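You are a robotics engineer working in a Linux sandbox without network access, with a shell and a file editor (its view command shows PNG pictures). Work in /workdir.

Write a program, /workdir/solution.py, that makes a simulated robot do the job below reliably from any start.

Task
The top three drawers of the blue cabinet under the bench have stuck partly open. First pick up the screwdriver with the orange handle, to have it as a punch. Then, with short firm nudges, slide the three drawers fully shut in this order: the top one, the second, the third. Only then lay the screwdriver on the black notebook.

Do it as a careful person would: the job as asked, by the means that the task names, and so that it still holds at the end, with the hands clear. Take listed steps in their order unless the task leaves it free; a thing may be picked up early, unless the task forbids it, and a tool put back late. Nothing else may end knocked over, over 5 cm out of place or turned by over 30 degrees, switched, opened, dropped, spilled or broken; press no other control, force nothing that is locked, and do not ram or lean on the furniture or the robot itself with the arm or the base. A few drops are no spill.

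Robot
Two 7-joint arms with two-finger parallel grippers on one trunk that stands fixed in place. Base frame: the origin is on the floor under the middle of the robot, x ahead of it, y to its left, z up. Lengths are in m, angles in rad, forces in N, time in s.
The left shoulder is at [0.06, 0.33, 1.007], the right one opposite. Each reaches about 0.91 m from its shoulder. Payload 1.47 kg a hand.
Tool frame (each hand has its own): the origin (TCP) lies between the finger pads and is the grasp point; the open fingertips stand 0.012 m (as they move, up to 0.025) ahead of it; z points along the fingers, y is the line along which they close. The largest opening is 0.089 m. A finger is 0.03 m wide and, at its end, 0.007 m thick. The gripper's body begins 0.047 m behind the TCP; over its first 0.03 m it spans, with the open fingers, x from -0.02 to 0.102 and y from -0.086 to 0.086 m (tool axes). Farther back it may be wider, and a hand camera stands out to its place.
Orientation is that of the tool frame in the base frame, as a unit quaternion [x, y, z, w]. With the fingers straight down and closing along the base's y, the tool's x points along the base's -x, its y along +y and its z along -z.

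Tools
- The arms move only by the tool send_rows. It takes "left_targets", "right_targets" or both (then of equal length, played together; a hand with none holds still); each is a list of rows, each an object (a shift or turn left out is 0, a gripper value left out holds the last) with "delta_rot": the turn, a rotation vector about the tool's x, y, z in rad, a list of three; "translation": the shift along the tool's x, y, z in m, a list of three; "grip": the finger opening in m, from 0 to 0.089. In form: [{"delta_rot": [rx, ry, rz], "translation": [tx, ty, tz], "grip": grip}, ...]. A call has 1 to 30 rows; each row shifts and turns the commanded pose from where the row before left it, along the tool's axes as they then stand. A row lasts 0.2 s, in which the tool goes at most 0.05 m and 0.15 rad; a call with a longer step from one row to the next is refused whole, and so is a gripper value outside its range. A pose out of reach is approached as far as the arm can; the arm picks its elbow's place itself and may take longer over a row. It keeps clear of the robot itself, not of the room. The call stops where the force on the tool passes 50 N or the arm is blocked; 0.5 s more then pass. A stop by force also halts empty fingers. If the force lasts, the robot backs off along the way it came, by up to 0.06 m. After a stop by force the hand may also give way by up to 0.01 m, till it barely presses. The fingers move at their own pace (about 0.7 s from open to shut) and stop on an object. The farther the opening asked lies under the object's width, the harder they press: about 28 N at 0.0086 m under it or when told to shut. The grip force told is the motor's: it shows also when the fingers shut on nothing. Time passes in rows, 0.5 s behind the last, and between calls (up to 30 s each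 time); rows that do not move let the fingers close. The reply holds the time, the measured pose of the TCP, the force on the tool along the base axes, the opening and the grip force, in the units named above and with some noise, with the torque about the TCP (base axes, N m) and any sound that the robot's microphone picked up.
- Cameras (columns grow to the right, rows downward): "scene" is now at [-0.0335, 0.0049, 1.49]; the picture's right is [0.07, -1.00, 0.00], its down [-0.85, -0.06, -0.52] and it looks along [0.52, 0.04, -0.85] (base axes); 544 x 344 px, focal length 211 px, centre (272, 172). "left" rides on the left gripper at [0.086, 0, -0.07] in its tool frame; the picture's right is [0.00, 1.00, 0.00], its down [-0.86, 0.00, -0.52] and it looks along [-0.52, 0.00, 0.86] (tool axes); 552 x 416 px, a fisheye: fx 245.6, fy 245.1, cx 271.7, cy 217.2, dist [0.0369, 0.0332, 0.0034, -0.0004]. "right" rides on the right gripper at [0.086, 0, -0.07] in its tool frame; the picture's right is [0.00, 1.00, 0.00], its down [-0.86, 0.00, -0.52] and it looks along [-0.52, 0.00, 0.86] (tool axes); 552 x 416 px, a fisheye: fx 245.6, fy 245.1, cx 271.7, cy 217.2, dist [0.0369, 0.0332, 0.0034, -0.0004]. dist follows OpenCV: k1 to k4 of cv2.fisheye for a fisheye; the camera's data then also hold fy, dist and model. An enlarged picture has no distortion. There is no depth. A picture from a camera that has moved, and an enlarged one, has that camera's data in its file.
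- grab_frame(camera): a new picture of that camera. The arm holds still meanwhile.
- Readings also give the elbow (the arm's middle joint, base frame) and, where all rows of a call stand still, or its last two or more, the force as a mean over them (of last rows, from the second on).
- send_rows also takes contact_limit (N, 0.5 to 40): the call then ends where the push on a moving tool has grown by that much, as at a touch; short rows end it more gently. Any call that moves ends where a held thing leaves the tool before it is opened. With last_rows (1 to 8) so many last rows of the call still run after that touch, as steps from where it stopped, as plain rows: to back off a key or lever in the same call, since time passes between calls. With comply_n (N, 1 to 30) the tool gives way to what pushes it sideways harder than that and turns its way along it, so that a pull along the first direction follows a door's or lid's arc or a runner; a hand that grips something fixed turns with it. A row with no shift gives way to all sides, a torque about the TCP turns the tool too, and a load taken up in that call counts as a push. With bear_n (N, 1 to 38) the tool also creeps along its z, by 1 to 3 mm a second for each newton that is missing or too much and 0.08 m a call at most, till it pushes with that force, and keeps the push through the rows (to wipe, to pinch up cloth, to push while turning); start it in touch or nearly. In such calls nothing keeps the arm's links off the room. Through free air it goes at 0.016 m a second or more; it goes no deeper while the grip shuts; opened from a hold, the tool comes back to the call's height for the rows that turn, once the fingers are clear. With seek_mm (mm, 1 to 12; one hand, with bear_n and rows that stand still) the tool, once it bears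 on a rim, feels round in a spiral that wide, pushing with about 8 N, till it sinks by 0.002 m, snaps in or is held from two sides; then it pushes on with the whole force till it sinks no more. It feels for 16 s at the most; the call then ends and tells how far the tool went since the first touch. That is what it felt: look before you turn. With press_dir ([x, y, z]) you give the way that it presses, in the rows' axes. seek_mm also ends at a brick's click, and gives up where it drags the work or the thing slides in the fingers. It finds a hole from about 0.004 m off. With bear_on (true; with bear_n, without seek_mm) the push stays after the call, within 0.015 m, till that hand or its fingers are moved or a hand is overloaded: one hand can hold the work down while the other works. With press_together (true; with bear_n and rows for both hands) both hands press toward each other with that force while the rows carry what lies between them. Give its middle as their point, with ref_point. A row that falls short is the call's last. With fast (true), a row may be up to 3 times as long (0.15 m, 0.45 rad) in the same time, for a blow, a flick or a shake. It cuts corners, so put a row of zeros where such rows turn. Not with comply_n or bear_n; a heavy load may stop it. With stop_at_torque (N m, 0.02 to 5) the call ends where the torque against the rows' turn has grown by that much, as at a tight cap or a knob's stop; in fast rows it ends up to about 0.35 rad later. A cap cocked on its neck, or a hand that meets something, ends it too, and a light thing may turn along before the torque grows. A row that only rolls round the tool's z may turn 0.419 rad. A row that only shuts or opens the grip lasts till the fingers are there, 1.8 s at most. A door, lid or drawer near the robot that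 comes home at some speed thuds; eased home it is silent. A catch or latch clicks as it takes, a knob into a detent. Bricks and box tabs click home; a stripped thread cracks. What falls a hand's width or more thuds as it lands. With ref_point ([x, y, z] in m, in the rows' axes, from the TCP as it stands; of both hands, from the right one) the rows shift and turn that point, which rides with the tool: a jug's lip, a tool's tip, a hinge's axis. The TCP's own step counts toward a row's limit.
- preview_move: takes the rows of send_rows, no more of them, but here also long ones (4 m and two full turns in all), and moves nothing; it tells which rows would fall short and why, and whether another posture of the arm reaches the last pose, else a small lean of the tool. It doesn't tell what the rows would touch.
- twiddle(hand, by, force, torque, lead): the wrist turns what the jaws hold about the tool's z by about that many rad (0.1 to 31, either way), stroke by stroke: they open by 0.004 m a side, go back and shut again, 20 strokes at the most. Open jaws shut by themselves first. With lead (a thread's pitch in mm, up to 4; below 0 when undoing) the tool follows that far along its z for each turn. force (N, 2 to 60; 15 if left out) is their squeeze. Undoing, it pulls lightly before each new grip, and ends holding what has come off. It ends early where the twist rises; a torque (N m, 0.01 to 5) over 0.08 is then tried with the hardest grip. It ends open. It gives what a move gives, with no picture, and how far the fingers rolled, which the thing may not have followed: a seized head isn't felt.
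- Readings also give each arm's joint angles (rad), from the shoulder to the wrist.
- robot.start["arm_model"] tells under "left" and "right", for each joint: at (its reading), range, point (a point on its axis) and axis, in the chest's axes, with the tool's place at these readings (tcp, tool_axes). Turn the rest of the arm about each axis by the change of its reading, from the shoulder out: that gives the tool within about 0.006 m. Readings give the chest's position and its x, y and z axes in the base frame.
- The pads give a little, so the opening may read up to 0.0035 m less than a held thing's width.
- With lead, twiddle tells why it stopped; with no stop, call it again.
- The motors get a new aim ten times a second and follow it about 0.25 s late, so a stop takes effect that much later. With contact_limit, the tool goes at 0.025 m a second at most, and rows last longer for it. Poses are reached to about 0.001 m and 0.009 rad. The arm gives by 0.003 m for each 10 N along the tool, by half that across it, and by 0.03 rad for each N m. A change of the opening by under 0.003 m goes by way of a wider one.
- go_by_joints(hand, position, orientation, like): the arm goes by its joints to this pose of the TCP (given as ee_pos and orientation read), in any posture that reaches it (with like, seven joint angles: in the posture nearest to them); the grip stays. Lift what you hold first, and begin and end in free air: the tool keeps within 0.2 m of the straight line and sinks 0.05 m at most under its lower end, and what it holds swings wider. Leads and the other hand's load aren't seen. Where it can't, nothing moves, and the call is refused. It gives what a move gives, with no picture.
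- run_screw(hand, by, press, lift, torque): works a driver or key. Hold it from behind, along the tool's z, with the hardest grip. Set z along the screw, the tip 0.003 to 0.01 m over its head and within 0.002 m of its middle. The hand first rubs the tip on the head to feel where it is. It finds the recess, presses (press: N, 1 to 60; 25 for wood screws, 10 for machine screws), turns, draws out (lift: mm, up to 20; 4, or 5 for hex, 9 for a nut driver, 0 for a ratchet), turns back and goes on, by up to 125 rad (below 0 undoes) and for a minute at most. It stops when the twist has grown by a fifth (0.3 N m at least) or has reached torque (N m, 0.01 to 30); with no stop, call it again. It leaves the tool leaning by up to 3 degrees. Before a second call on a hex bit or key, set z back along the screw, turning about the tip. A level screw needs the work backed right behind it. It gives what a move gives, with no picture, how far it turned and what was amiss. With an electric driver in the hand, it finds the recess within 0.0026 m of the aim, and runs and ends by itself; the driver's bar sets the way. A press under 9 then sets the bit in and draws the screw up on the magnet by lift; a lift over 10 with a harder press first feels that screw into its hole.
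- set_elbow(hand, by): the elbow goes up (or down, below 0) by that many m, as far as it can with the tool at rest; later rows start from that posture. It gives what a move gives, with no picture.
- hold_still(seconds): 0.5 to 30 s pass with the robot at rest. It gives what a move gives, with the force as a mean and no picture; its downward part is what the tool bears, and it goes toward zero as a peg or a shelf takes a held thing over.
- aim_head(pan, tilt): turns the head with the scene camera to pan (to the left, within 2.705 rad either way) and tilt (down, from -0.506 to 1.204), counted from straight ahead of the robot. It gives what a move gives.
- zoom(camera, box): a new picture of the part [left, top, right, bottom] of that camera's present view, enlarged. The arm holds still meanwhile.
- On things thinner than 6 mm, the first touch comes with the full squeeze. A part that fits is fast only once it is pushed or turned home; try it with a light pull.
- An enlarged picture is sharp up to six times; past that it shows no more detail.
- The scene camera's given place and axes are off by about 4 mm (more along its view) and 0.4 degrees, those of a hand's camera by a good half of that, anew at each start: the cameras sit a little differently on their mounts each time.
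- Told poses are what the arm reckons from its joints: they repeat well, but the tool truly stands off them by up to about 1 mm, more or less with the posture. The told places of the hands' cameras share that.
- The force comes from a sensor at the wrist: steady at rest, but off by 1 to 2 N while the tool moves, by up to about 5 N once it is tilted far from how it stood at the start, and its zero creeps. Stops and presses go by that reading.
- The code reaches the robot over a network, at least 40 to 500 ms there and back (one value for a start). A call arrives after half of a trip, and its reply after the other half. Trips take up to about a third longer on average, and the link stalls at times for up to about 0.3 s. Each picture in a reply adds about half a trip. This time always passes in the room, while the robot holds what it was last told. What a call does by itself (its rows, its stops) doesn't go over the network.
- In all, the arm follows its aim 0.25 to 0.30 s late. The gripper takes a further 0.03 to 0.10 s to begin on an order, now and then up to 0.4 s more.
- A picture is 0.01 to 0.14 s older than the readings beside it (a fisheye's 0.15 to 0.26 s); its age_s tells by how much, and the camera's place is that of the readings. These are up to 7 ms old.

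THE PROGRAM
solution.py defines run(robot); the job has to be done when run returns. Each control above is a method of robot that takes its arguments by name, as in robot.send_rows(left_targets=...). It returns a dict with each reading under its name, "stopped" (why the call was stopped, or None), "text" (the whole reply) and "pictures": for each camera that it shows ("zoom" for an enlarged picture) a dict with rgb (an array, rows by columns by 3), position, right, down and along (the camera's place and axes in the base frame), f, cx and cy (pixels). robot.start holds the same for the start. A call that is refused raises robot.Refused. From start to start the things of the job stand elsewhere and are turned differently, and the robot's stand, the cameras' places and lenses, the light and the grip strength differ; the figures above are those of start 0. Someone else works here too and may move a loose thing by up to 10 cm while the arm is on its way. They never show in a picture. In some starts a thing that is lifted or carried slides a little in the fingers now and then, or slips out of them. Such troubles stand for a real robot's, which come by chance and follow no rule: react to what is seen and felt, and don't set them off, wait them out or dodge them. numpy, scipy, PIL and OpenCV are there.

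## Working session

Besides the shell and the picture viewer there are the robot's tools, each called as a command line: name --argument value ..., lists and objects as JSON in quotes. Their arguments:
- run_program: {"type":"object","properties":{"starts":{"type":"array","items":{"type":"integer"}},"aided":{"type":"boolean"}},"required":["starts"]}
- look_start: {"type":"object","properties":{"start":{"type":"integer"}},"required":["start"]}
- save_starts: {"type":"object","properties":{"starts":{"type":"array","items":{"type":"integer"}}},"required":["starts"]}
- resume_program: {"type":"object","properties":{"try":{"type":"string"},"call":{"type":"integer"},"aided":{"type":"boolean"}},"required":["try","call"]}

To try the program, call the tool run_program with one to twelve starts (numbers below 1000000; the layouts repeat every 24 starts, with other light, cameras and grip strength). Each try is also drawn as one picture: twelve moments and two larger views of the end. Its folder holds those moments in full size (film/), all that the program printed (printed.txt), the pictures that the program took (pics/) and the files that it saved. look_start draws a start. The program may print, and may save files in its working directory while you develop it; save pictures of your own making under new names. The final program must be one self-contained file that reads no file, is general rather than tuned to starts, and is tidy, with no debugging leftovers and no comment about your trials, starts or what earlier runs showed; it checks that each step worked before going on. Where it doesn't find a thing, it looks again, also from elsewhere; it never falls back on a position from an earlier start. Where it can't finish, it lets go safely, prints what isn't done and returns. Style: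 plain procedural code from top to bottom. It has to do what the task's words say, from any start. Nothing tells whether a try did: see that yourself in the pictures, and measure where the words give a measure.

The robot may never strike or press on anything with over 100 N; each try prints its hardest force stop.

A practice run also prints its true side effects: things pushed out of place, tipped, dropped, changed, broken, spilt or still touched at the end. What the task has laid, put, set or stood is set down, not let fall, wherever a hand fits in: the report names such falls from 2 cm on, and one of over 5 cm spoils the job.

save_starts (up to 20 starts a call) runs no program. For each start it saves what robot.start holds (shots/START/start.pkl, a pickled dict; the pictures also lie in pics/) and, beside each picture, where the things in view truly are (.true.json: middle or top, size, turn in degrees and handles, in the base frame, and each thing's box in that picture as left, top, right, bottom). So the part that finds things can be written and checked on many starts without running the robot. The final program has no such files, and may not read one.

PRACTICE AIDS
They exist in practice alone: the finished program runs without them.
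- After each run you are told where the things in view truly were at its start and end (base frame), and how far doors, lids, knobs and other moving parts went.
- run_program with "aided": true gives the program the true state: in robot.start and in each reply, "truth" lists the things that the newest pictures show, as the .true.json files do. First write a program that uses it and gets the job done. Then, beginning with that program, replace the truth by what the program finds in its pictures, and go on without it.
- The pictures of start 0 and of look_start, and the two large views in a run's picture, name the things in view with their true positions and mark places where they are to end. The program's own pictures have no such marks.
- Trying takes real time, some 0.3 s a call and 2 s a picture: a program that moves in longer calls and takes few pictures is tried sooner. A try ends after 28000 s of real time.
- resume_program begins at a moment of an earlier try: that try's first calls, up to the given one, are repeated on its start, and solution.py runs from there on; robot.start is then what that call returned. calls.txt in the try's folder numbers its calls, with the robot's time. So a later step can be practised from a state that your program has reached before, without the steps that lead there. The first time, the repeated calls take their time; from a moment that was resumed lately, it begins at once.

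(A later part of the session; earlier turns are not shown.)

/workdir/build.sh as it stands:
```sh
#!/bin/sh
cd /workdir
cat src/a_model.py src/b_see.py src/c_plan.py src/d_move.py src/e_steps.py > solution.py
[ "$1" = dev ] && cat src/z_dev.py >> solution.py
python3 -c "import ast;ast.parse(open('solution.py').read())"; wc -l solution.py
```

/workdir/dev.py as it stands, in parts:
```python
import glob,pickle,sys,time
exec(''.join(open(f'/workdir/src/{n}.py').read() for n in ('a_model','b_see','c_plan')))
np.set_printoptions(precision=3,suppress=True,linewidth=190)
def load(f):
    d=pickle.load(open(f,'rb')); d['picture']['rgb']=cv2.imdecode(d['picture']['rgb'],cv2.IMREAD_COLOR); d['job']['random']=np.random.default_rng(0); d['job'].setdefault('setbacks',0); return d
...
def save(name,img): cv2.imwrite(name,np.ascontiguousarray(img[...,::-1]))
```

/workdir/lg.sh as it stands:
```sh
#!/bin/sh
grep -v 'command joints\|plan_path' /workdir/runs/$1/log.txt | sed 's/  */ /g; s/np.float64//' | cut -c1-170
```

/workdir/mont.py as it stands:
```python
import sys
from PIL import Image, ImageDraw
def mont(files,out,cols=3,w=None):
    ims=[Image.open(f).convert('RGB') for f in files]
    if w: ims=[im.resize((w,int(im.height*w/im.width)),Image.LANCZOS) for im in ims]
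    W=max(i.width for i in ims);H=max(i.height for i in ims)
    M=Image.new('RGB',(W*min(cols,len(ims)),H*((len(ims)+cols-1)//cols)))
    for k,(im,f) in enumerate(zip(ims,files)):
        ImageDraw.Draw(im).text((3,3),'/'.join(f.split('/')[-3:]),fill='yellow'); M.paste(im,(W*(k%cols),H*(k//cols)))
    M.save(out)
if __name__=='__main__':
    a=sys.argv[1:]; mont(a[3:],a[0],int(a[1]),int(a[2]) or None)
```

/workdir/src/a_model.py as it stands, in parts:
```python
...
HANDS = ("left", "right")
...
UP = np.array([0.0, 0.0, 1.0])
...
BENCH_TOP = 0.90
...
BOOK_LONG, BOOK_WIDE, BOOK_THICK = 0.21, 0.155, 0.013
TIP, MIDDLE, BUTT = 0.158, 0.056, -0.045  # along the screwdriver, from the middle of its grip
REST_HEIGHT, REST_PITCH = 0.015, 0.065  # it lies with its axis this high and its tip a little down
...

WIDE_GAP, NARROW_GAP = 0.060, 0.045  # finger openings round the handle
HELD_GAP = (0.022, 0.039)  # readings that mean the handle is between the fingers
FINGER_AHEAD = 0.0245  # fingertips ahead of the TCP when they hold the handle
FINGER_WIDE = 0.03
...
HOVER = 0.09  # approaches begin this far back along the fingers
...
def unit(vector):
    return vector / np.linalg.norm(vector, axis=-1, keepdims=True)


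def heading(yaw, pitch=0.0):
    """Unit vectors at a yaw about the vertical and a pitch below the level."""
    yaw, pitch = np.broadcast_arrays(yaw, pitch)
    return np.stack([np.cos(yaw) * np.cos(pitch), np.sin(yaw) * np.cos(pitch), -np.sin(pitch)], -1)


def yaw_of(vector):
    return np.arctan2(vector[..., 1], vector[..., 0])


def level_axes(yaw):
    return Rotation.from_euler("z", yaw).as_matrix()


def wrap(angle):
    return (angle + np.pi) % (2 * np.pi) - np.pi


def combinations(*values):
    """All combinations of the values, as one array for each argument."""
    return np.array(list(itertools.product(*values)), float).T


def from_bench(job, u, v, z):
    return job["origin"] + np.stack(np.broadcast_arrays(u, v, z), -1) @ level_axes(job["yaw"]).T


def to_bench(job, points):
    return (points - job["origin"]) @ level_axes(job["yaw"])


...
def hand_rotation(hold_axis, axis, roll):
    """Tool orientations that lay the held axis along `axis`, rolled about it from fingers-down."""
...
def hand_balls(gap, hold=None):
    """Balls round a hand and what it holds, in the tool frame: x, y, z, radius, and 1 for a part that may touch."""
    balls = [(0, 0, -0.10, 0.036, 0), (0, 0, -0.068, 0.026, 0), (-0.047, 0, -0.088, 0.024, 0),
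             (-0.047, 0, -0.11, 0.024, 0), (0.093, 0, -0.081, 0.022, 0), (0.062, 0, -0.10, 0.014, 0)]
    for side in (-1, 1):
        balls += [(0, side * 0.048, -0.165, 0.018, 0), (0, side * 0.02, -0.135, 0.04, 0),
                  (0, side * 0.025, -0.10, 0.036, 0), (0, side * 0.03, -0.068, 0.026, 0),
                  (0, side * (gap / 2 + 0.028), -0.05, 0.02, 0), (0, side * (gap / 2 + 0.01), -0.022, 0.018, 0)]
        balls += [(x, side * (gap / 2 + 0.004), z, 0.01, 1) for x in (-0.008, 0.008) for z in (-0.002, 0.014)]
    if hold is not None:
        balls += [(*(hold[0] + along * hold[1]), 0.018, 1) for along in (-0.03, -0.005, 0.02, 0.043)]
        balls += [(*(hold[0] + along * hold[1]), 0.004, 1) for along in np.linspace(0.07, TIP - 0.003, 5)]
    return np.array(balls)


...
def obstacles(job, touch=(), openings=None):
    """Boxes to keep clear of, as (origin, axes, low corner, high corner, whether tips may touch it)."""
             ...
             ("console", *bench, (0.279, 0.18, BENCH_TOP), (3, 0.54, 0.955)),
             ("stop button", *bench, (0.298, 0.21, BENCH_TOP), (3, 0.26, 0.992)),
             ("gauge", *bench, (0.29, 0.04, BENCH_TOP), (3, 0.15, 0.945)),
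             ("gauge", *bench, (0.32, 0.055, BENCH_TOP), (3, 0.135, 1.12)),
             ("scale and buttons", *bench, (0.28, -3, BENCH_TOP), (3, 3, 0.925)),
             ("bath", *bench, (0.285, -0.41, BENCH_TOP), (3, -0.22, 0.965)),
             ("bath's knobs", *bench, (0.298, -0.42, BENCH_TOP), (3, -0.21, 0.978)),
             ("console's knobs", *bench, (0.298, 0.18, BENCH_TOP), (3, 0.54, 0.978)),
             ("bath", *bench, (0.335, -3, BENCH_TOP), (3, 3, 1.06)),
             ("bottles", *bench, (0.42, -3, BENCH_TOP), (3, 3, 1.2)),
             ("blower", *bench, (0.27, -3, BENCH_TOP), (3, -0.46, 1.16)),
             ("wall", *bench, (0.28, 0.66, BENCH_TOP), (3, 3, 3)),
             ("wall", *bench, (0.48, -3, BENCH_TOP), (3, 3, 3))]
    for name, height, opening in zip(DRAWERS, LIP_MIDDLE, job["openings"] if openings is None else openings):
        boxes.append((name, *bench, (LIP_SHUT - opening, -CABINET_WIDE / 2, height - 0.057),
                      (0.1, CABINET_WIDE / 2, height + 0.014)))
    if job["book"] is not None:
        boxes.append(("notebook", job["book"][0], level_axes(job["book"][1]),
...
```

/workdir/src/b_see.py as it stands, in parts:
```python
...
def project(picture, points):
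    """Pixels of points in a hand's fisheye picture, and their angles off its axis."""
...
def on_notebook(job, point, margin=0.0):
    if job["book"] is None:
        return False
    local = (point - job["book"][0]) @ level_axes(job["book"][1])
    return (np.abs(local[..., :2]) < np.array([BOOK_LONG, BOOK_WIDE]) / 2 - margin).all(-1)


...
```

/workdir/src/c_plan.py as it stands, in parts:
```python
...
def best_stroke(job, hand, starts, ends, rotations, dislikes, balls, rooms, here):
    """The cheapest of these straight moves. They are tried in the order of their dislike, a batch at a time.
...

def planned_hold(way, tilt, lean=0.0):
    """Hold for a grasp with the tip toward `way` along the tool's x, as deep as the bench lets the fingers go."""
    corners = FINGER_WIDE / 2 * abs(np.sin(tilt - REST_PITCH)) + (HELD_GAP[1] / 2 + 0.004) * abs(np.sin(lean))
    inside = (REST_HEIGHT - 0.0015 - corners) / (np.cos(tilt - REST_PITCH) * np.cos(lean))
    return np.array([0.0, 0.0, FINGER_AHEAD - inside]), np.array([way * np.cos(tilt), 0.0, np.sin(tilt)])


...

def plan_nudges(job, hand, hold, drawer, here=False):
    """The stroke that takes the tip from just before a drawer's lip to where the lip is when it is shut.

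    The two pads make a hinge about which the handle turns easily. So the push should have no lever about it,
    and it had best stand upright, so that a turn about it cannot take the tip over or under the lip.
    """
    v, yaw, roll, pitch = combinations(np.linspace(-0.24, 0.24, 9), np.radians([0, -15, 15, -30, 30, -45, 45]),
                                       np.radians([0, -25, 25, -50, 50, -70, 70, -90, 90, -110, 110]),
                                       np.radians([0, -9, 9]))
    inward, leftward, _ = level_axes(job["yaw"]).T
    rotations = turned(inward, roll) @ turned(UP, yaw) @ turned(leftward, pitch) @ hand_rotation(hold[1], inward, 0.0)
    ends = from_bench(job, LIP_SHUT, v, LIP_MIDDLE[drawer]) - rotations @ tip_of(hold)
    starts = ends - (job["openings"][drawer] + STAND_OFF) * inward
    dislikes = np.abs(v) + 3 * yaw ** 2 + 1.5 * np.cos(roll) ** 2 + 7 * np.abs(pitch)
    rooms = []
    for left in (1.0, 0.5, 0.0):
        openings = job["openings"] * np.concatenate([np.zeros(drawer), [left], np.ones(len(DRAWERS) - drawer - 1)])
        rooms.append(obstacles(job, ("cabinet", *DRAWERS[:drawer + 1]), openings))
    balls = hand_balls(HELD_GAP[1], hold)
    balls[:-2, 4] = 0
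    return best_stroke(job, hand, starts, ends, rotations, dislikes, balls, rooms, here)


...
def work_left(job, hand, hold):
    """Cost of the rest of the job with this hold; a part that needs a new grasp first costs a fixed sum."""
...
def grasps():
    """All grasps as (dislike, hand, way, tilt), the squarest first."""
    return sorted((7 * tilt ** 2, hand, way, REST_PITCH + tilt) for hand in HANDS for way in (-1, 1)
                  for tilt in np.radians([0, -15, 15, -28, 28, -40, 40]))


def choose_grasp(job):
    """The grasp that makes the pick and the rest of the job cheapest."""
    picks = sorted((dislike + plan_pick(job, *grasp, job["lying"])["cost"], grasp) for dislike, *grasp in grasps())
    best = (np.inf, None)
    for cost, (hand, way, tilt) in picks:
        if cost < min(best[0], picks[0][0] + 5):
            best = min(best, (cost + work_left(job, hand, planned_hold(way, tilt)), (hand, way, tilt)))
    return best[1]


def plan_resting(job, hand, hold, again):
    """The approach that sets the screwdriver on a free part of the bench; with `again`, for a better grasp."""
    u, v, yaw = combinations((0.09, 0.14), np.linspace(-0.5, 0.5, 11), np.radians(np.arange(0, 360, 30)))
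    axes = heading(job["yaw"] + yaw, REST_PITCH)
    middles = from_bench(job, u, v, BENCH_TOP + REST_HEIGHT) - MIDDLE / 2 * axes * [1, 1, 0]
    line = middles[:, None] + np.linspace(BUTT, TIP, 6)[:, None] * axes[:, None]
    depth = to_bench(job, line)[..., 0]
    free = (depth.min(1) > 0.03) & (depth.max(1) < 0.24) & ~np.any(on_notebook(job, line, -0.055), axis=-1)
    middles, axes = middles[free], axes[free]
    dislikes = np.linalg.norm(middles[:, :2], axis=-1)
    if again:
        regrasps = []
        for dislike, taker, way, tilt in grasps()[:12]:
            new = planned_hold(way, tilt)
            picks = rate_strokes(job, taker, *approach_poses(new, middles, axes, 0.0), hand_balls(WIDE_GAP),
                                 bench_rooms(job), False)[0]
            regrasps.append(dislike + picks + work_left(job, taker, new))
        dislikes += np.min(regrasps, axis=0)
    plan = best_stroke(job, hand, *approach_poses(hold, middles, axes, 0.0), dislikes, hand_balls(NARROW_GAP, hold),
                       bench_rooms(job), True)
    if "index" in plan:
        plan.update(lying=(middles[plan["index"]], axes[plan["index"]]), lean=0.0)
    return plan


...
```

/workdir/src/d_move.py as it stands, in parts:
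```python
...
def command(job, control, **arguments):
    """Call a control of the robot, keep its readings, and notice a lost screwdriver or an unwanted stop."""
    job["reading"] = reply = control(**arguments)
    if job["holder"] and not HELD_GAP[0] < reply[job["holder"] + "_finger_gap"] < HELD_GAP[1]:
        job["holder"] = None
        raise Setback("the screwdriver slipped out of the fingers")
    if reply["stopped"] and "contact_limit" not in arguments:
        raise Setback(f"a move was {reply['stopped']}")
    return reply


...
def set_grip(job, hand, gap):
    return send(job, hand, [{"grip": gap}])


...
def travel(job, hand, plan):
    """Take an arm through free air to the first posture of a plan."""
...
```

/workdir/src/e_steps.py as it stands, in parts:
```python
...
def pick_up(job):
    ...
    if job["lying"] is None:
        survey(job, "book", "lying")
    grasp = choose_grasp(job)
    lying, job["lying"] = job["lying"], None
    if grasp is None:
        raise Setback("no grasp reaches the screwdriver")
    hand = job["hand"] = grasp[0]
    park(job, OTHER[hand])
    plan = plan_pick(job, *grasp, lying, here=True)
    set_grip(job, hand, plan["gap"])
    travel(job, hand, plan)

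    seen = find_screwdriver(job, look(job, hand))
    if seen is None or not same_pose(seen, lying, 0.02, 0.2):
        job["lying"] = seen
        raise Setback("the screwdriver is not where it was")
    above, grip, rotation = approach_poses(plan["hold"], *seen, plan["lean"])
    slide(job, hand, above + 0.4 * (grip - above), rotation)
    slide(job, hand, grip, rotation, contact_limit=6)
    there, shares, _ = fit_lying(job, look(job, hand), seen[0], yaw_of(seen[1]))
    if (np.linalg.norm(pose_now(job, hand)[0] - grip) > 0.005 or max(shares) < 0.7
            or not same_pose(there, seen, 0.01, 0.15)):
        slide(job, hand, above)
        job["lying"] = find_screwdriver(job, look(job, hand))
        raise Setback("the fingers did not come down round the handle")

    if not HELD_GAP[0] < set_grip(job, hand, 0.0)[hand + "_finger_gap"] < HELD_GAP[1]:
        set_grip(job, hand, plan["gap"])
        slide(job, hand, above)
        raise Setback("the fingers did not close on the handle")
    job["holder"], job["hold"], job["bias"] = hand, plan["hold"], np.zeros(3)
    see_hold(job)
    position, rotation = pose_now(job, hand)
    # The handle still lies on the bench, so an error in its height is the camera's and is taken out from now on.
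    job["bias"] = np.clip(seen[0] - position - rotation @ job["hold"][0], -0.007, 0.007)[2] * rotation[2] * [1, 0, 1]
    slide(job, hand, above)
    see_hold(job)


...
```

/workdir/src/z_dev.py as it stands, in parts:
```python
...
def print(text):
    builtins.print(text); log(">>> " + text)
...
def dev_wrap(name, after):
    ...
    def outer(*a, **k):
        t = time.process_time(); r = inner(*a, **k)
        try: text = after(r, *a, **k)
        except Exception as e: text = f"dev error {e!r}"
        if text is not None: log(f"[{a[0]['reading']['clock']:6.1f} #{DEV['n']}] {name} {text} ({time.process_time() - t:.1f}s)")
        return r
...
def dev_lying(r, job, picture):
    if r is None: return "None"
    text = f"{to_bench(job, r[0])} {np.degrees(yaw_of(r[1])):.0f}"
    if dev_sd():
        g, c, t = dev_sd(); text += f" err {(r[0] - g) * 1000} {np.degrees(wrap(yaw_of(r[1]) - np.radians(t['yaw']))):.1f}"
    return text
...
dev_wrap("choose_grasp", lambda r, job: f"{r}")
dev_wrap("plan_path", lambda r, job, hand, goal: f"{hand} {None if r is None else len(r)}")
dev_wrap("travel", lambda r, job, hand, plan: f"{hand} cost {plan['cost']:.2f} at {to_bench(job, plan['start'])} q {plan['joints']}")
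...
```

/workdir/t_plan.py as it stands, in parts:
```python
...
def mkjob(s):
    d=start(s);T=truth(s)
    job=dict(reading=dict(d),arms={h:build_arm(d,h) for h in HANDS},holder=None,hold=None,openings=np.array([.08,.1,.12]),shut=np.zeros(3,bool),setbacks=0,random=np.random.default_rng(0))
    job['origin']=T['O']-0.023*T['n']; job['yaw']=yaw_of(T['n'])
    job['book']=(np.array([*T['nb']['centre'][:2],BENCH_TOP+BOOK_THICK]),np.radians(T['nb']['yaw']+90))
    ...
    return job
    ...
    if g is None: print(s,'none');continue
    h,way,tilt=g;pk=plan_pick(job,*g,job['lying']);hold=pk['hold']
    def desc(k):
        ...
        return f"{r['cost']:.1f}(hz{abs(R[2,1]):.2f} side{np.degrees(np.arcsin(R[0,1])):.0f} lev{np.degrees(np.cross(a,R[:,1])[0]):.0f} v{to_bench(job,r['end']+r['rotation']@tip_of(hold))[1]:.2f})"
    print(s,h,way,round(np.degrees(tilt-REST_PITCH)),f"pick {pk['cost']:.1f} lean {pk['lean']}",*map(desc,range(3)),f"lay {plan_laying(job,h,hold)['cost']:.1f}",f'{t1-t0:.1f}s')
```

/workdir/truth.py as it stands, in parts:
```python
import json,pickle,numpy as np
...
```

```bash
cd /workdir && for r in 012_start2 012_start7 014_start7 016_start8 016_start4 016_start6 012_start3; do echo == $r; ./lg.sh $r | grep  'find_screwdriver\|>>>\|find_notebook' | head -14; done
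```

```text
== 012_start2
[ 7.8 #1] find_notebook [0.122 0.37 0.913] 75 err [-14.477 -2.936] -0.2 (1.2s)
[ 7.8 #1] find_screwdriver [0.227 0.204 0.915] -82 err [-4.178 2.763 0. ] -0.3 (0.3s)
[ 26.6 #2] find_screwdriver [0.231 0.201 0.915] -82 err [ 0.195 -0.074 0. ] -0.3 (0.2s)
[ 30.9 #3] find_screwdriver [0.235 0.144 0.915] -82 err [-0.972 0.306 0. ] -0.1 (0.2s)
>>> Trying again: the fingers did not come down round the handle.
[ 34.9 #4] find_notebook [0.121 0.395 0.913] 75 err [-10.819 -4.502] -0.2 (1.1s)
[ 34.9 #4] find_screwdriver None (0.1s)
[ 38.1 #5] find_notebook [0.121 0.384 0.913] 74 err [-8.13 -1.211] -1.1 (1.1s)
[ 38.1 #5] find_screwdriver [0.234 0.127 0.915] -79 err [ 5.235 -1.888 0. ] 3.3 (0.2s)
[ 53.3 #6] find_screwdriver [0.225 0.126 0.915] -82 err [-3.95 -2.688 0. ] 0.2 (0.2s)
[ 57.7 #7] find_screwdriver [0.226 0.128 0.915] -83 err [-3.535 -0.74 0. ] -0.6 (0.2s)
[ 149.7 #23] find_notebook [0.121 0.379 0.913] 74 err [-16.246 -6.202] -1.0 (1.1s)
[ 156.3 #24] find_notebook [0.136 0.387 0.913] 74 err [-1.299 1.714] -0.7 (1.1s)
[ 165.6 #26] find_screwdriver [0.094 0.348 0.928] 43 err [ 1.548 -1.128 0. ] -1.0 (0.2s)
== 012_start7
[ 15.1 #1] find_notebook [0.17 0.378 0.913] 96 err [-6.037 0.784] 0.0 (1.1s)
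[ 15.1 #1] find_screwdriver [0.152 0.11 0.915] 151 err [2.328 4.987 0. ] 3.4 (0.3s)
[ 27.1 #2] find_screwdriver [0.151 0.107 0.915] 148 err [0.89 1.981 0. ] 0.1 (0.2s)
[ 30.9 #3] find_screwdriver [0.165 0.059 0.915] 148 err [0.485 1.411 0. ] 0.2 (0.2s)
>>> Trying again: the fingers did not come down round the handle.
[ 34.9 #4] find_notebook [0.169 0.366 0.913] 96 err [-4.506 -0.642] -0.2 (1.1s)
[ 34.9 #4] find_screwdriver [0.167 0.061 0.915] 151 err [2.065 1.755 0. ] 3.5 (0.3s)
[ 46.3 #5] find_screwdriver [0.166 0.06 0.915] 149 err [0.919 0.93 0. ] 0.9 (0.2s)
[ 50.6 #6] find_screwdriver [0.166 0.06 0.915] 149 err [1.494 0.94 0. ] 0.6 (0.2s)
[ 75.7 #13] find_notebook [0.168 0.363 0.913] 95 err [-6.251 -3.648] -0.7 (1.0s)
>>> Trying again: the handle is not to be made out in the fingers.
[ 92.7 #17] find_notebook [0.168 0.362 0.913] 96 err [-5.629 -5.219] 0.1 (1.0s)
>>> Trying again: the handle is not to be made out in the fingers.
[ 155.2 #24] find_notebook [0.168 0.364 0.913] 95 err [-7.196 -2.622] -1.3 (1.1s)
== 014_start7
[ 15.0 #1] find_notebook [0.168 0.369 0.913] 96 err [-8.573 -5.657] 0.1 (1.0s)
[ 15.0 #1] find_screwdriver [0.152 0.109 0.915] 149 err [0.528 1.571 0. ] 1.4 (0.2s)
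[ 27.5 #2] find_screwdriver [0.153 0.109 0.915] 148 err [1.495 1.447 0. ] -0.1 (0.2s)
[ 31.9 #3] find_screwdriver [0.154 0.108 0.915] 148 err [2.021 0.518 0. ] 0.1 (0.2s)
[ 109.7 #17] find_notebook [0.168 0.367 0.913] 96 err [-7.465 -2.143] -0.4 (1.1s)
[ 114.1 #18] find_notebook [0.179 0.37 0.913] 96 err [3.117 1.432] 0.3 (1.1s)
[ 123.6 #20] find_screwdriver [0.157 0.319 0.928] 65 err [2.145 0.087 0. ] 0.1 (0.3s)
[ 127.3 #21] find_notebook [0.167 0.362 0.913] 95 err [-8.897 -6.506] -0.9 (1.1s)
[ 127.3 #21] find_screwdriver [0.152 0.317 0.928] 65 err [-3.372 -2.013 0. ] -0.4 (0.3s)
>>> Done: the three drawers are shut and the screwdriver lies on the notebook.
== 016_start8
[ 8.0 #1] find_notebook [0.094 0.43 0.913] 55 err [ 2.171 -1.062] -0.2 (0.9s)
[ 8.0 #1] find_screwdriver [0.125 0.009 0.915] 134 err [3.848 3.773 0. ] 2.0 (0.2s)
[ 32.9 #2] find_screwdriver [0.123 0.005 0.915] 132 err [ 1.512 -0.258 0. ] -0.4 (0.2s)
[ 37.9 #3] find_screwdriver [0.122 0.006 0.915] 131 err [0.895 0.102 0. ] -0.5 (0.3s)
[ 129.8 #18] find_notebook [0.094 0.429 0.913] 54 err [ 0.705 -5.684] -0.6 (1.0s)
[ 133.0 #19] find_notebook [0.096 0.429 0.913] 55 err [ 2.712 -5.664] 0.4 (1.1s)
>>> Trying again: the notebook or the screwdriver has shifted.
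[ 135.7 #21] find_notebook [0.099 0.431 0.913] 54 err [ 6.417 -3.168] -0.8 (1.0s)
[ 144.2 #23] find_screwdriver [0.094 0.376 0.928] 84 err [ 0.402 -2.343 0. ] -0.8 (0.2s)
[ 146.9 #24] find_notebook [0.093 0.427 0.913] 55 err [-1.063 -7.403] 0.1 (0.9s)
[ 146.9 #24] find_screwdriver [0.089 0.371 0.928] 84 err [-5.322 -7.108 0. ] -1.1 (0.2s)
>>> Done: the three drawers are shut and the screwdriver lies on the notebook.
== 016_start4
[ 8.0 #1] find_notebook [0.118 0.263 0.913] 96 err [-1.756 5.077] -0.2 (0.9s)
[ 8.0 #1] find_screwdriver [ 0.126 -0.161 0.915] 146 err [-1.297 3.966 0. ] 0.1 (0.2s)
[ 20.9 #2] find_screwdriver [ 0.128 -0.163 0.915] 145 err [-0.057 1.964 0. ] -0.8 (0.2s)
[ 25.9 #3] find_screwdriver [ 0.128 -0.164 0.915] 145 err [0.631 1.15 0. ] -0.5 (0.2s)
>>> Trying again: the screwdriver slipped out of the fingers.
[ 38.2 #6] find_notebook [0.115 0.264 0.913] 96 err [-4.117 2.941] 0.2 (1.0s)
[ 38.2 #6] find_screwdriver [0.246 0.125 0.915] 105 err [ 1.065 -0.899 -2. ] -0.8 (0.2s)
>>> Trying again: no grasp reaches the screwdriver.
[ 40.5 #7] find_notebook [0.115 0.264 0.913] 96 err [-3.112 3.716] 0.5 (0.9s)
[ 40.5 #7] find_screwdriver [0.248 0.125 0.915] 106 err [ 3.739 -0.152 -2. ] 0.1 (0.2s)
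>>> Trying again: no grasp reaches the screwdriver.
[ 43.0 #8] find_notebook [0.115 0.261 0.913] 97 err [-4.297 1.358] 1.1 (0.9s)
[ 43.0 #8] find_screwdriver [0.247 0.123 0.915] 107 err [ 2.571 -1.471 -2. ] 0.8 (0.2s)
>>> Trying again: no grasp reaches the screwdriver.
== 016_start6
[ 8.8 #1] find_notebook [0.068 0.413 0.913] 86 err [ 2.954 -0.801] 0.2 (1.0s)
[ 8.8 #1] find_screwdriver [0.157 0.144 0.915] 180 err [ 4.005 -1.229 0. ] -0.4 (0.2s)
[ 18.3 #2] find_screwdriver [0.152 0.146 0.915] 179 err [-0.875 0.598 0. ] -0.9 (0.2s)
[ 23.6 #3] find_screwdriver [0.152 0.145 0.915] 179 err [-1.253 -0.039 0. ] -0.8 (0.2s)
>>> Trying again: the screwdriver slipped out of the fingers.
>>> Looking from elsewhere: a move was stopped (right hand): the held thing left the tool; the commanded pose is now the measured one.
[ 35.1 #5] find_notebook [0.067 0.422 0.913] 86 err [ 2.09 -1.398] 0.4 (1.0s)
[ 35.1 #5] find_screwdriver [0.041 0.273 0.915] -124 err [ 1.602 -1.86 0. ] 0.1 (0.2s)
[ 58.1 #6] find_screwdriver [0.043 0.273 0.915] -124 err [ 4.151 -2.207 0. ] 0.2 (0.2s)
[ 63.4 #7] find_screwdriver [0.043 0.275 0.915] -124 err [ 3.893 -0.188 0. ] 0.0 (0.2s)
[ 173.9 #23] find_notebook [0.069 0.419 0.913] 86 err [ 5.037 -5.412] -0.2 (1.1s)
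[ 179.0 #24] find_notebook [0.067 0.426 0.913] 86 err [3.694 1.404] -0.4 (0.9s)
[ 190.8 #26] find_screwdriver [0.036 0.472 0.928] -50 err [3.876 2.53 0. ] -0.8 (0.2s)
[ 194.5 #27] find_notebook [0.067 0.414 0.913] 86 err [ 0.591 -9.713] 0.1 (1.1s)
== 012_start3
[ 9.0 #1] find_notebook [0.102 0.22 0.913] 80 err [-14.309 -5.926] 0.8 (0.9s)
[ 9.0 #1] find_screwdriver None (0.2s)
[ 11.9 #2] find_notebook [0.1 0.235 0.913] 79 err [-15.142 -0.305] 0.5 (1.0s)
[ 11.9 #2] find_screwdriver [0.173 0.042 0.915] -125 err [-2.783 0.792 0. ] -1.3 (0.2s)
[ 18.3 #3] find_screwdriver [0.177 0.041 0.915] -124 err [1.003 0.034 0. ] 0.2 (0.2s)
[ 22.6 #4] find_screwdriver [0.177 0.043 0.915] -123 err [0.426 2.252 0. ] 0.5 (0.2s)
[ 50.1 #8] find_screwdriver [ 0.089 -0.174 0.915] -90 err [-2.267 2.243 0. ] 0.3 (0.3s)
[ 64.8 #9] find_screwdriver [ 0.092 -0.178 0.915] -89 err [ 0.777 -1.853 0. ] 0.6 (0.2s)
[ 69.1 #10] find_screwdriver [ 0.092 -0.179 0.915] -90 err [ 0.51 -2.818 0. ] -0.1 (0.2s)
>>> Trying again: the screwdriver slipped out of the fingers.
>>> Trying again: a move was stopped (right hand): the held thing left the tool; the commanded pose is now the measured one.
[ 106.0 #19] find_notebook [0.102 0.23 0.913] 79 err [-12.866 -5.463] -0.1 (1.0s)
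[ 106.0 #19] find_screwdriver None (0.1s)
[ 110.1 #20] find_notebook [0.099 0.234 0.913] 79 err [-15.895 -1.886] 0.0 (0.9s)
```

```bash
cd /workdir && python3 - <<'E'
from dev import *
ims=[]
for f in ('runs/016_start4/look_006*','runs/016_start10/look_004*','runs/016_start13/look_002*','runs/016_start4/look_001*'):
    d=load(glob.glob(f)[0]); job,pic=d['job'],d['picture']; k=2
    img=cv2.resize(pic['rgb'],None,fx=k,fy=k,interpolation=cv2.INTER_CUBIC).copy()
    for o,ax,lo,hi,_ in obstacles(job,('x',))[6:17]:
        lo=np.maximum(lo,[-1,-0.8,0]); hi=np.minimum(hi,[lo[0]+0.06,0.8,1.3])
        C=np.array(list(itertools.product(*zip(lo,hi))))
        for i in range(8):
            for b in (1,2,4):
                if not i&b:
                    P=o+np.linspace(C[i],C[i|b],40)@ax.T; px,an=project(pic,P)
                    if hi[1]-lo[1]<1: cv2.polylines(img,[((px[an<1.2]+.5)*k).astype(np.int32)],False,(0,255,0),1)
    save(f'/tmp/b{len(ims)}.png',img[::-1,::-1] if False else img); ims.append(1)
E
python3 mont.py m.png 2 900 /tmp/b0.png /tmp/b1.png /tmp/b2.png /tmp/b3.png
```

```text
(no output)
```

View /workdir/m.png

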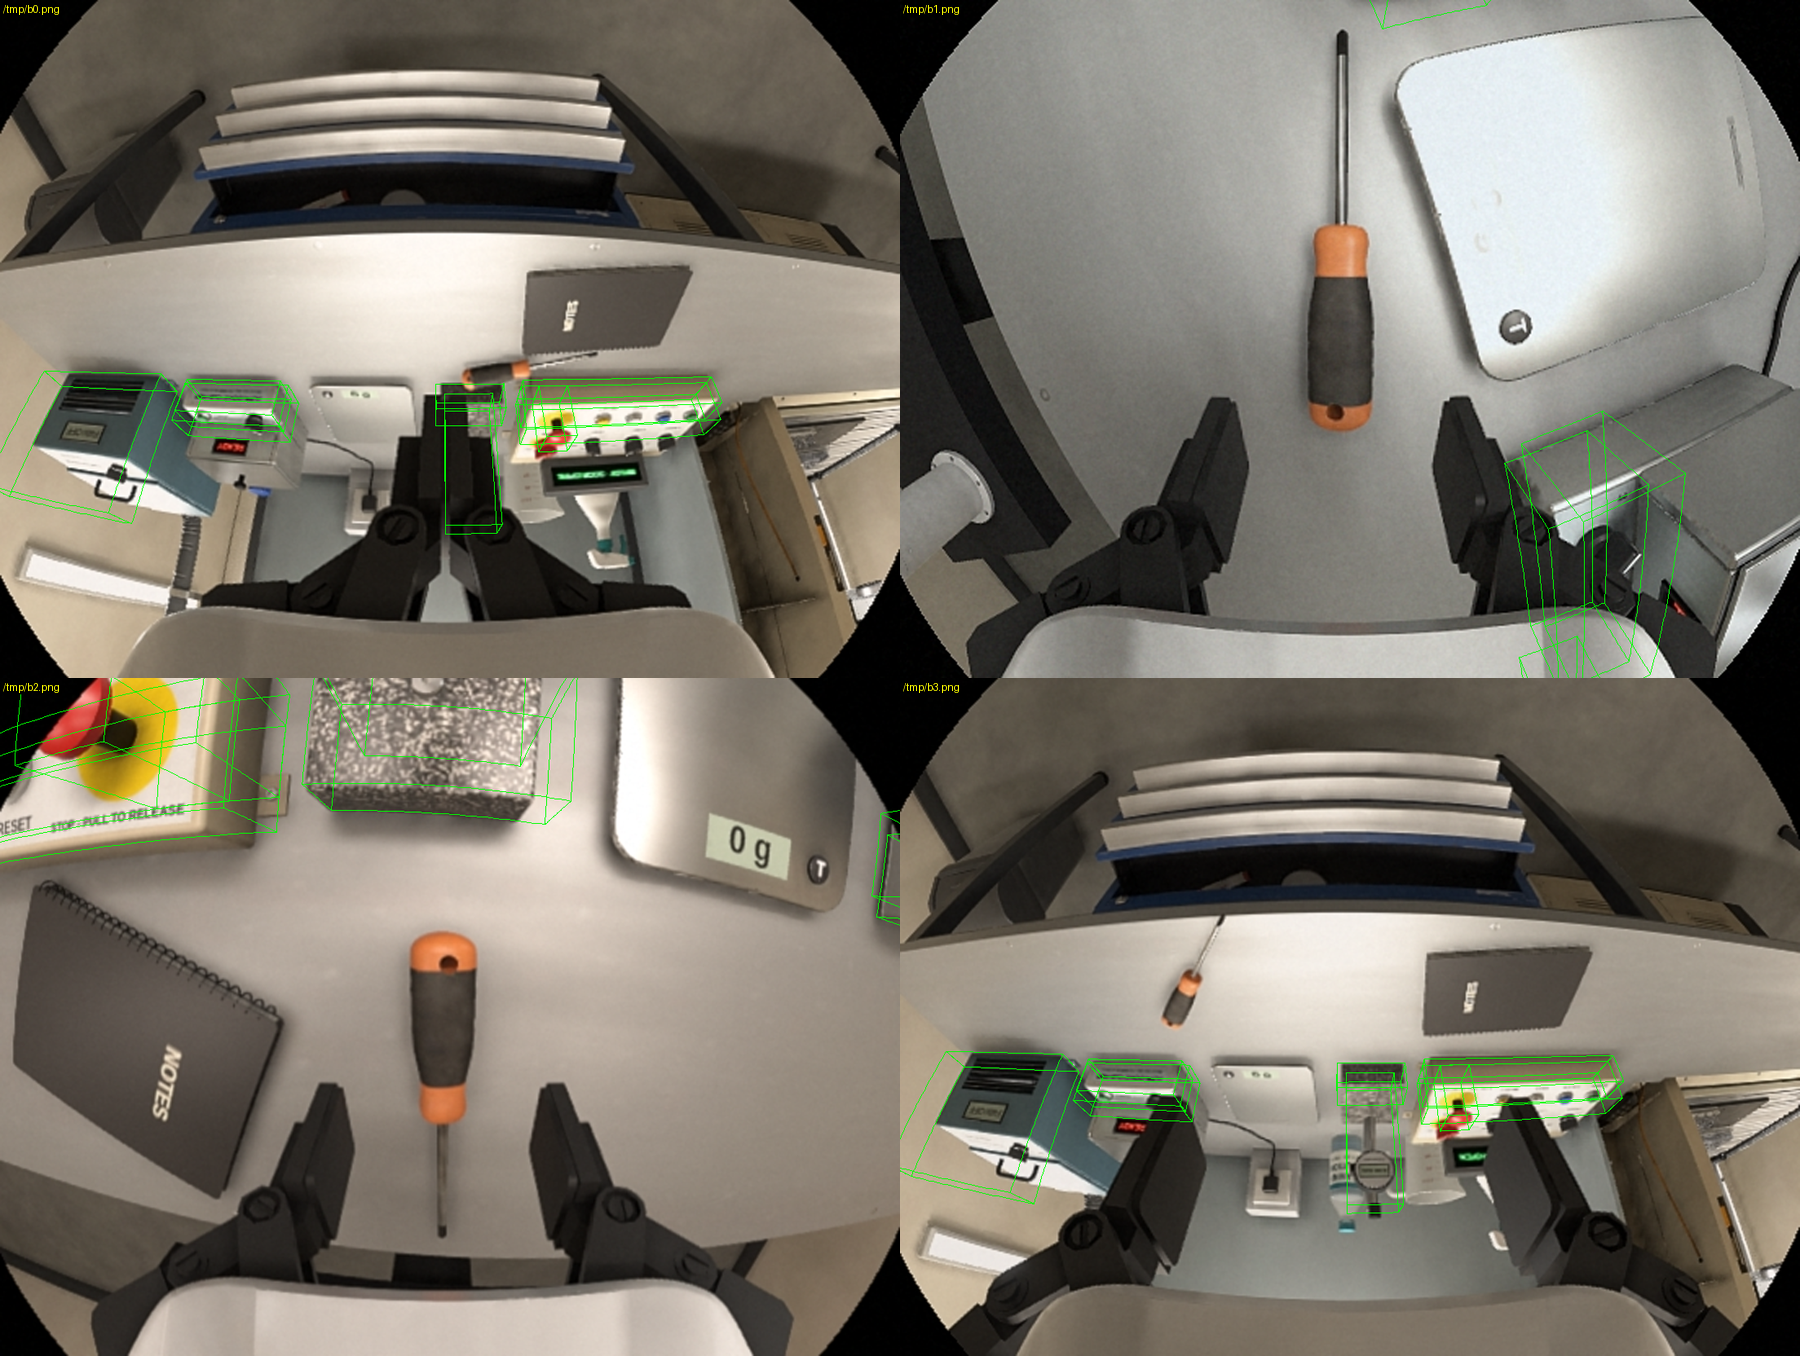

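```bash
cd /workdir && python3 - <<'E'
def sub(f,a,b):
    s=open(f).read(); assert s.count(a)==1,(f,a,s.count(a)); open(f,'w').write(s.replace(a,b))
A,B,C,D,Ee=[f'src/{n}.py' for n in ('a_model','b_see','c_plan','d_move','e_steps')]
sub(A,'''             ("bath", *bench, (0.335, -3, BENCH_TOP), (3, 3, 1.06)),
''','''             ("bath", *bench, (0.335, -3, BENCH_TOP), (3, -0.2, 1.06)),
             ("console", *bench, (0.335, 0.04, BENCH_TOP), (3, 3, 1.06)),
''')
sub(A,'side * (gap / 2 + 0.004), z, 0.01, 1)','side * (gap / 2 - 0.001), z, 0.01, 1)')
sub(A,'WIDE_GAP, NARROW_GAP = 0.060, 0.045 ','WIDEST_GAP, WIDE_GAP, NARROW_GAP = 0.080, 0.060, 0.045 ')
s=open(C).read()
i,j=s.index('def planned_hold'),s.index('def plan_nudges')
s=s[:i]+'''def planned_hold(way, tilt, lean=0.0, along=0.0):
    """Hold for a grasp with the tip toward `way` along the tool's x, as deep as the bench lets the fingers go."""
    corners = FINGER_WIDE / 2 * abs(np.sin(tilt - REST_PITCH)) + (HELD_GAP[1] / 2 + 0.004) * np.abs(np.sin(lean))
    inside = (REST_HEIGHT - along * REST_PITCH - 0.0015 - corners) / (np.cos(tilt - REST_PITCH) * np.cos(lean))
    axis = np.array([way * np.cos(tilt), 0.0, np.sin(tilt)])
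    return np.multiply.outer(FINGER_AHEAD - inside, UP) - np.multiply.outer(along, axis), axis


def approach_poses(hold, middles, axes, leans):
    """Where the tool hovers, where it ends and how it is turned when the screwdriver lies in these poses."""
    rotations = hand_rotation(hold[1], axes, leans)
    ends = middles - (rotations @ hold[0][..., None])[..., 0]
    return ends - HOVER * unit(rotations[..., 2] - UP), ends, rotations


def grasp_poses(lying, way, tilt, lean, along, twist):
    """The approach for a grasp `along` the handle. With a twist, the closing fingers turn the screwdriver that far."""
    axes = heading(yaw_of(lying[1]) + twist, REST_PITCH)
    middles = lying[0] + np.asarray(along)[..., None] * (lying[1] - axes)
    return approach_poses(planned_hold(way, tilt, lean, along), middles, axes, lean)


def bench_rooms(job, touch=("bench", "notebook")):
    return [obstacles(job, touch)] * 2


def plan_pick(job, hand, way, tilt, lying, here=False, limit=np.inf):
    """The approach to the lying screwdriver for this grasp, if there is one that is disliked less than `limit`."""
    rooms = bench_rooms(job) if on_notebook(job, lying[0]) else bench_rooms(job, ("bench",))
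    best = {"cost": np.inf}
    for gap, gap_dislike, twists in ((WIDE_GAP, 0.0, (0.0, -0.3, 0.3)), (NARROW_GAP, 1.0, (0.0,)),
                                     (WIDEST_GAP, 0.0, (-0.6, 0.6))):
        lean, along, twist = variants = combinations((0.0, -0.17, 0.17, -0.3, 0.3), (0.0, -0.016, 0.016), twists)
        dislikes = gap_dislike + (10 + 30 * (tilt - REST_PITCH) ** 2) * np.abs(lean) + 150 * np.abs(along) + 9 * np.abs(twist)
        dislikes[dislikes > min(limit, best["cost"])] = np.inf
        plan = best_stroke(job, hand, *grasp_poses(lying, way, tilt, *variants), dislikes, hand_balls(gap), rooms, here)
        if plan["cost"] < best["cost"]:
            best = dict(plan, gap=gap, variant=variants[:, plan["index"]])
    return best


'''+s[j:]
s=s.replace('np.radians([0, -15, 15, -28, 28, -40, 40])','np.radians([0, -15, 15, -28, 28, -40, 40, -50, 50])')
i,j=s.index('def choose_grasp'),s.index('def plan_resting')
s=s[:i]+'''def rate_picks(job):
    """The grasps that reach the screwdriver without being far worse than the best, as (cost, grasp)."""
    picks, limit = [], np.inf
    for dislike, *grasp in grasps():
        picks.append((dislike + plan_pick(job, *grasp, job["lying"], limit=limit - dislike)["cost"], grasp))
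        limit = min(limit, picks[-1][0] + 5)
    return sorted(pick for pick in picks if pick[0] < limit)


def choose_grasp(job):
    """The grasp that makes the pick and the rest of the job cheapest."""
    best = (np.inf, None)
    for cost, (hand, way, tilt) in rate_picks(job):
        if cost < best[0]:
            best = min(best, (cost + work_left(job, hand, planned_hold(way, tilt)), (hand, way, tilt)))
    return best[1]


'''+s[j:]
open(C,'w').write(s)
sub(Ee,'above, grip, rotation = approach_poses(plan["hold"], *seen, plan["lean"])','above, grip, rotation = grasp_poses(seen, *grasp[1:], *plan["variant"])')
sub(Ee,'job["holder"], job["hold"], job["bias"] = hand, plan["hold"], np.zeros(3)','job["holder"], job["hold"], job["bias"] = hand, planned_hold(*grasp[1:], *plan["variant"][:2]), np.zeros(3)')
sub(Ee,'''    plan = plan_pick(job, *grasp, lying, here=True)
    set_grip(job, hand, plan["gap"])
    travel(job, hand, plan)
''','''    plan = plan_pick(job, *grasp, lying, here=True)
    set_grip(job, hand, plan.get("gap", WIDE_GAP))
    travel(job, hand, plan)
''')
E
sed -i "s/hold=pk\['hold'\]/hold=planned_hold(way,tilt,*pk['variant'][:2])/; s/lean {pk\['lean'\]}/var {pk['variant']}/" t_plan.py
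cat > t_mc.py <<'E'
from t_plan import *
rng=np.random.default_rng(int(sys.argv[1])); mode=sys.argv[3]; bad=0; t0=time.time(); N=int(sys.argv[2])
for k in range(N):
    s=k%24; job=mkjob(s); m0,a0=job['lying']
    while True:
        if mode=='move':
            mid=m0+rng.uniform(0.05,0.1)*heading(rng.uniform(0,2*np.pi)); ax=a0
        else:
            mid=from_bench(job,rng.uniform(0.01,0.26),rng.uniform(-0.35,0.5),BENCH_TOP+REST_HEIGHT); ax=heading(rng.uniform(0,2*np.pi),REST_PITCH)
            if min(np.linalg.norm((mid-job['arms'][h]['point'][1])[:2]) for h in HANDS)>0.82: continue
        d=to_bench(job,mid+np.array([[BUTT],[TIP],[0.0]])*ax)[:,0]
        if d[0]<0.262 and d[1]<0.275 and d[2]<0.26 and d[0]>0.0 and d[1]>-0.08 and not np.any(on_notebook(job,mid+np.linspace(BUTT,TIP,9)[:,None]*ax,-0.018)): break
    job['lying']=(mid,ax); c=rate_picks(job); bad+=not c
    if not c or c[0][0]>7:
        b=to_bench(job,mid); dist=min(np.linalg.norm((mid-job['arms'][h]['point'][1])[:2]) for h in HANDS)
        loc=np.abs((mid-job['book'][0])@level_axes(job['book'][1]))[:2]-[BOOK_LONG/2,BOOK_WIDE/2]
        print(s,f'u {b[0]:.3f} v {b[1]:.3f} yaw {np.degrees(wrap(yaw_of(ax)-job["yaw"])):.0f} dist {dist:.2f} book {np.linalg.norm(np.maximum(loc,0)):.3f}',
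              f'best {c[0][0]:.1f} {c[0][1][:2]} {np.degrees(c[0][1][2]-REST_PITCH):.0f} {plan_pick(job,*c[0][1],job["lying"])["variant"]}' if c else 'NONE',flush=True)
print('bad',bad,'of',N,f'{(time.time()-t0)/N:.1f}s each')
E
export OMP_NUM_THREADS=1; (timeout 560 python3 t_mc.py 1 120 move > /tmp/mc1.txt &  timeout 560 python3 t_mc.py 2 120 drop > /tmp/mc2.txt; wait); cat /tmp/mc1.txt /tmp/mc2.txt
```

```text
3 u 0.219 v 0.109 yaw -124 dist 0.83 book 0.051 best 10.8 ['right', -1] -50 [0.   0.02 0.  ]
23 u 0.253 v -0.105 yaw 98 dist 0.73 book 0.234 best 24.5 ['right', -1] -50 [-0.3   0.02  0.6 ]
bad 0 of 120 0.7s each
6 u 0.164 v -0.215 yaw 93 dist 0.79 book 0.516 best 7.9 ['right', -1] -15 [-0.3  0.   0.3]
15 u 0.086 v 0.453 yaw 84 dist 0.81 book 0.045 best 8.2 ['left', 1] 50 [0. 0. 0.]
1 u 0.228 v 0.000 yaw -79 dist 0.82 book 0.291 best 7.7 ['left', 1] 40 [0.  0.  0.3]
23 u 0.251 v -0.192 yaw 87 dist 0.72 book 0.321 NONE
1 u 0.256 v -0.171 yaw 92 dist 0.79 book 0.464 NONE
bad 2 of 120 0.7s each
```

```bash
cd /workdir && python3 - <<'E'
def sub(f,a,b):
    s=open(f).read(); assert s.count(a)==1,(f,a,s.count(a)); open(f,'w').write(s.replace(a,b))
A,B,C,D,Ee=[f'src/{n}.py' for n in ('a_model','b_see','c_plan','d_move','e_steps')]
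sub(D,'''    if reply["stopped"] and "contact_limit" not in arguments:
''','''    if reply["stopped"] and "contact_limit" not in arguments and "left the tool" not in reply["stopped"]:
''')
Z='src/z_dev.py'
sub(Z,'dev_wrap("plan_path", lambda r, job, hand, goal: f"{hand} {None if r is None else len(r)}")','''dev_wrap("search_path", lambda r, job, hand, ends, boxes, margin: f"{hand} FAILED {len(boxes)} {margin}" if r is None else None)
dev_wrap("plan_pick", lambda r, job, *a, **k: f"{r['cost']:.2f} gap {r.get('gap')} variant {r.get('variant')}" if k.get("here") else None)
dev_wrap("fit_lying", lambda r, job, p, *a: f"{dev_lying(r[0], job, p)} shares {np.array(r[1])}" if __import__("sys")._getframe(2).f_code.co_name == "pick_up" else None)''')
E
./build.sh dev
```

```text
1256 solution.py
```

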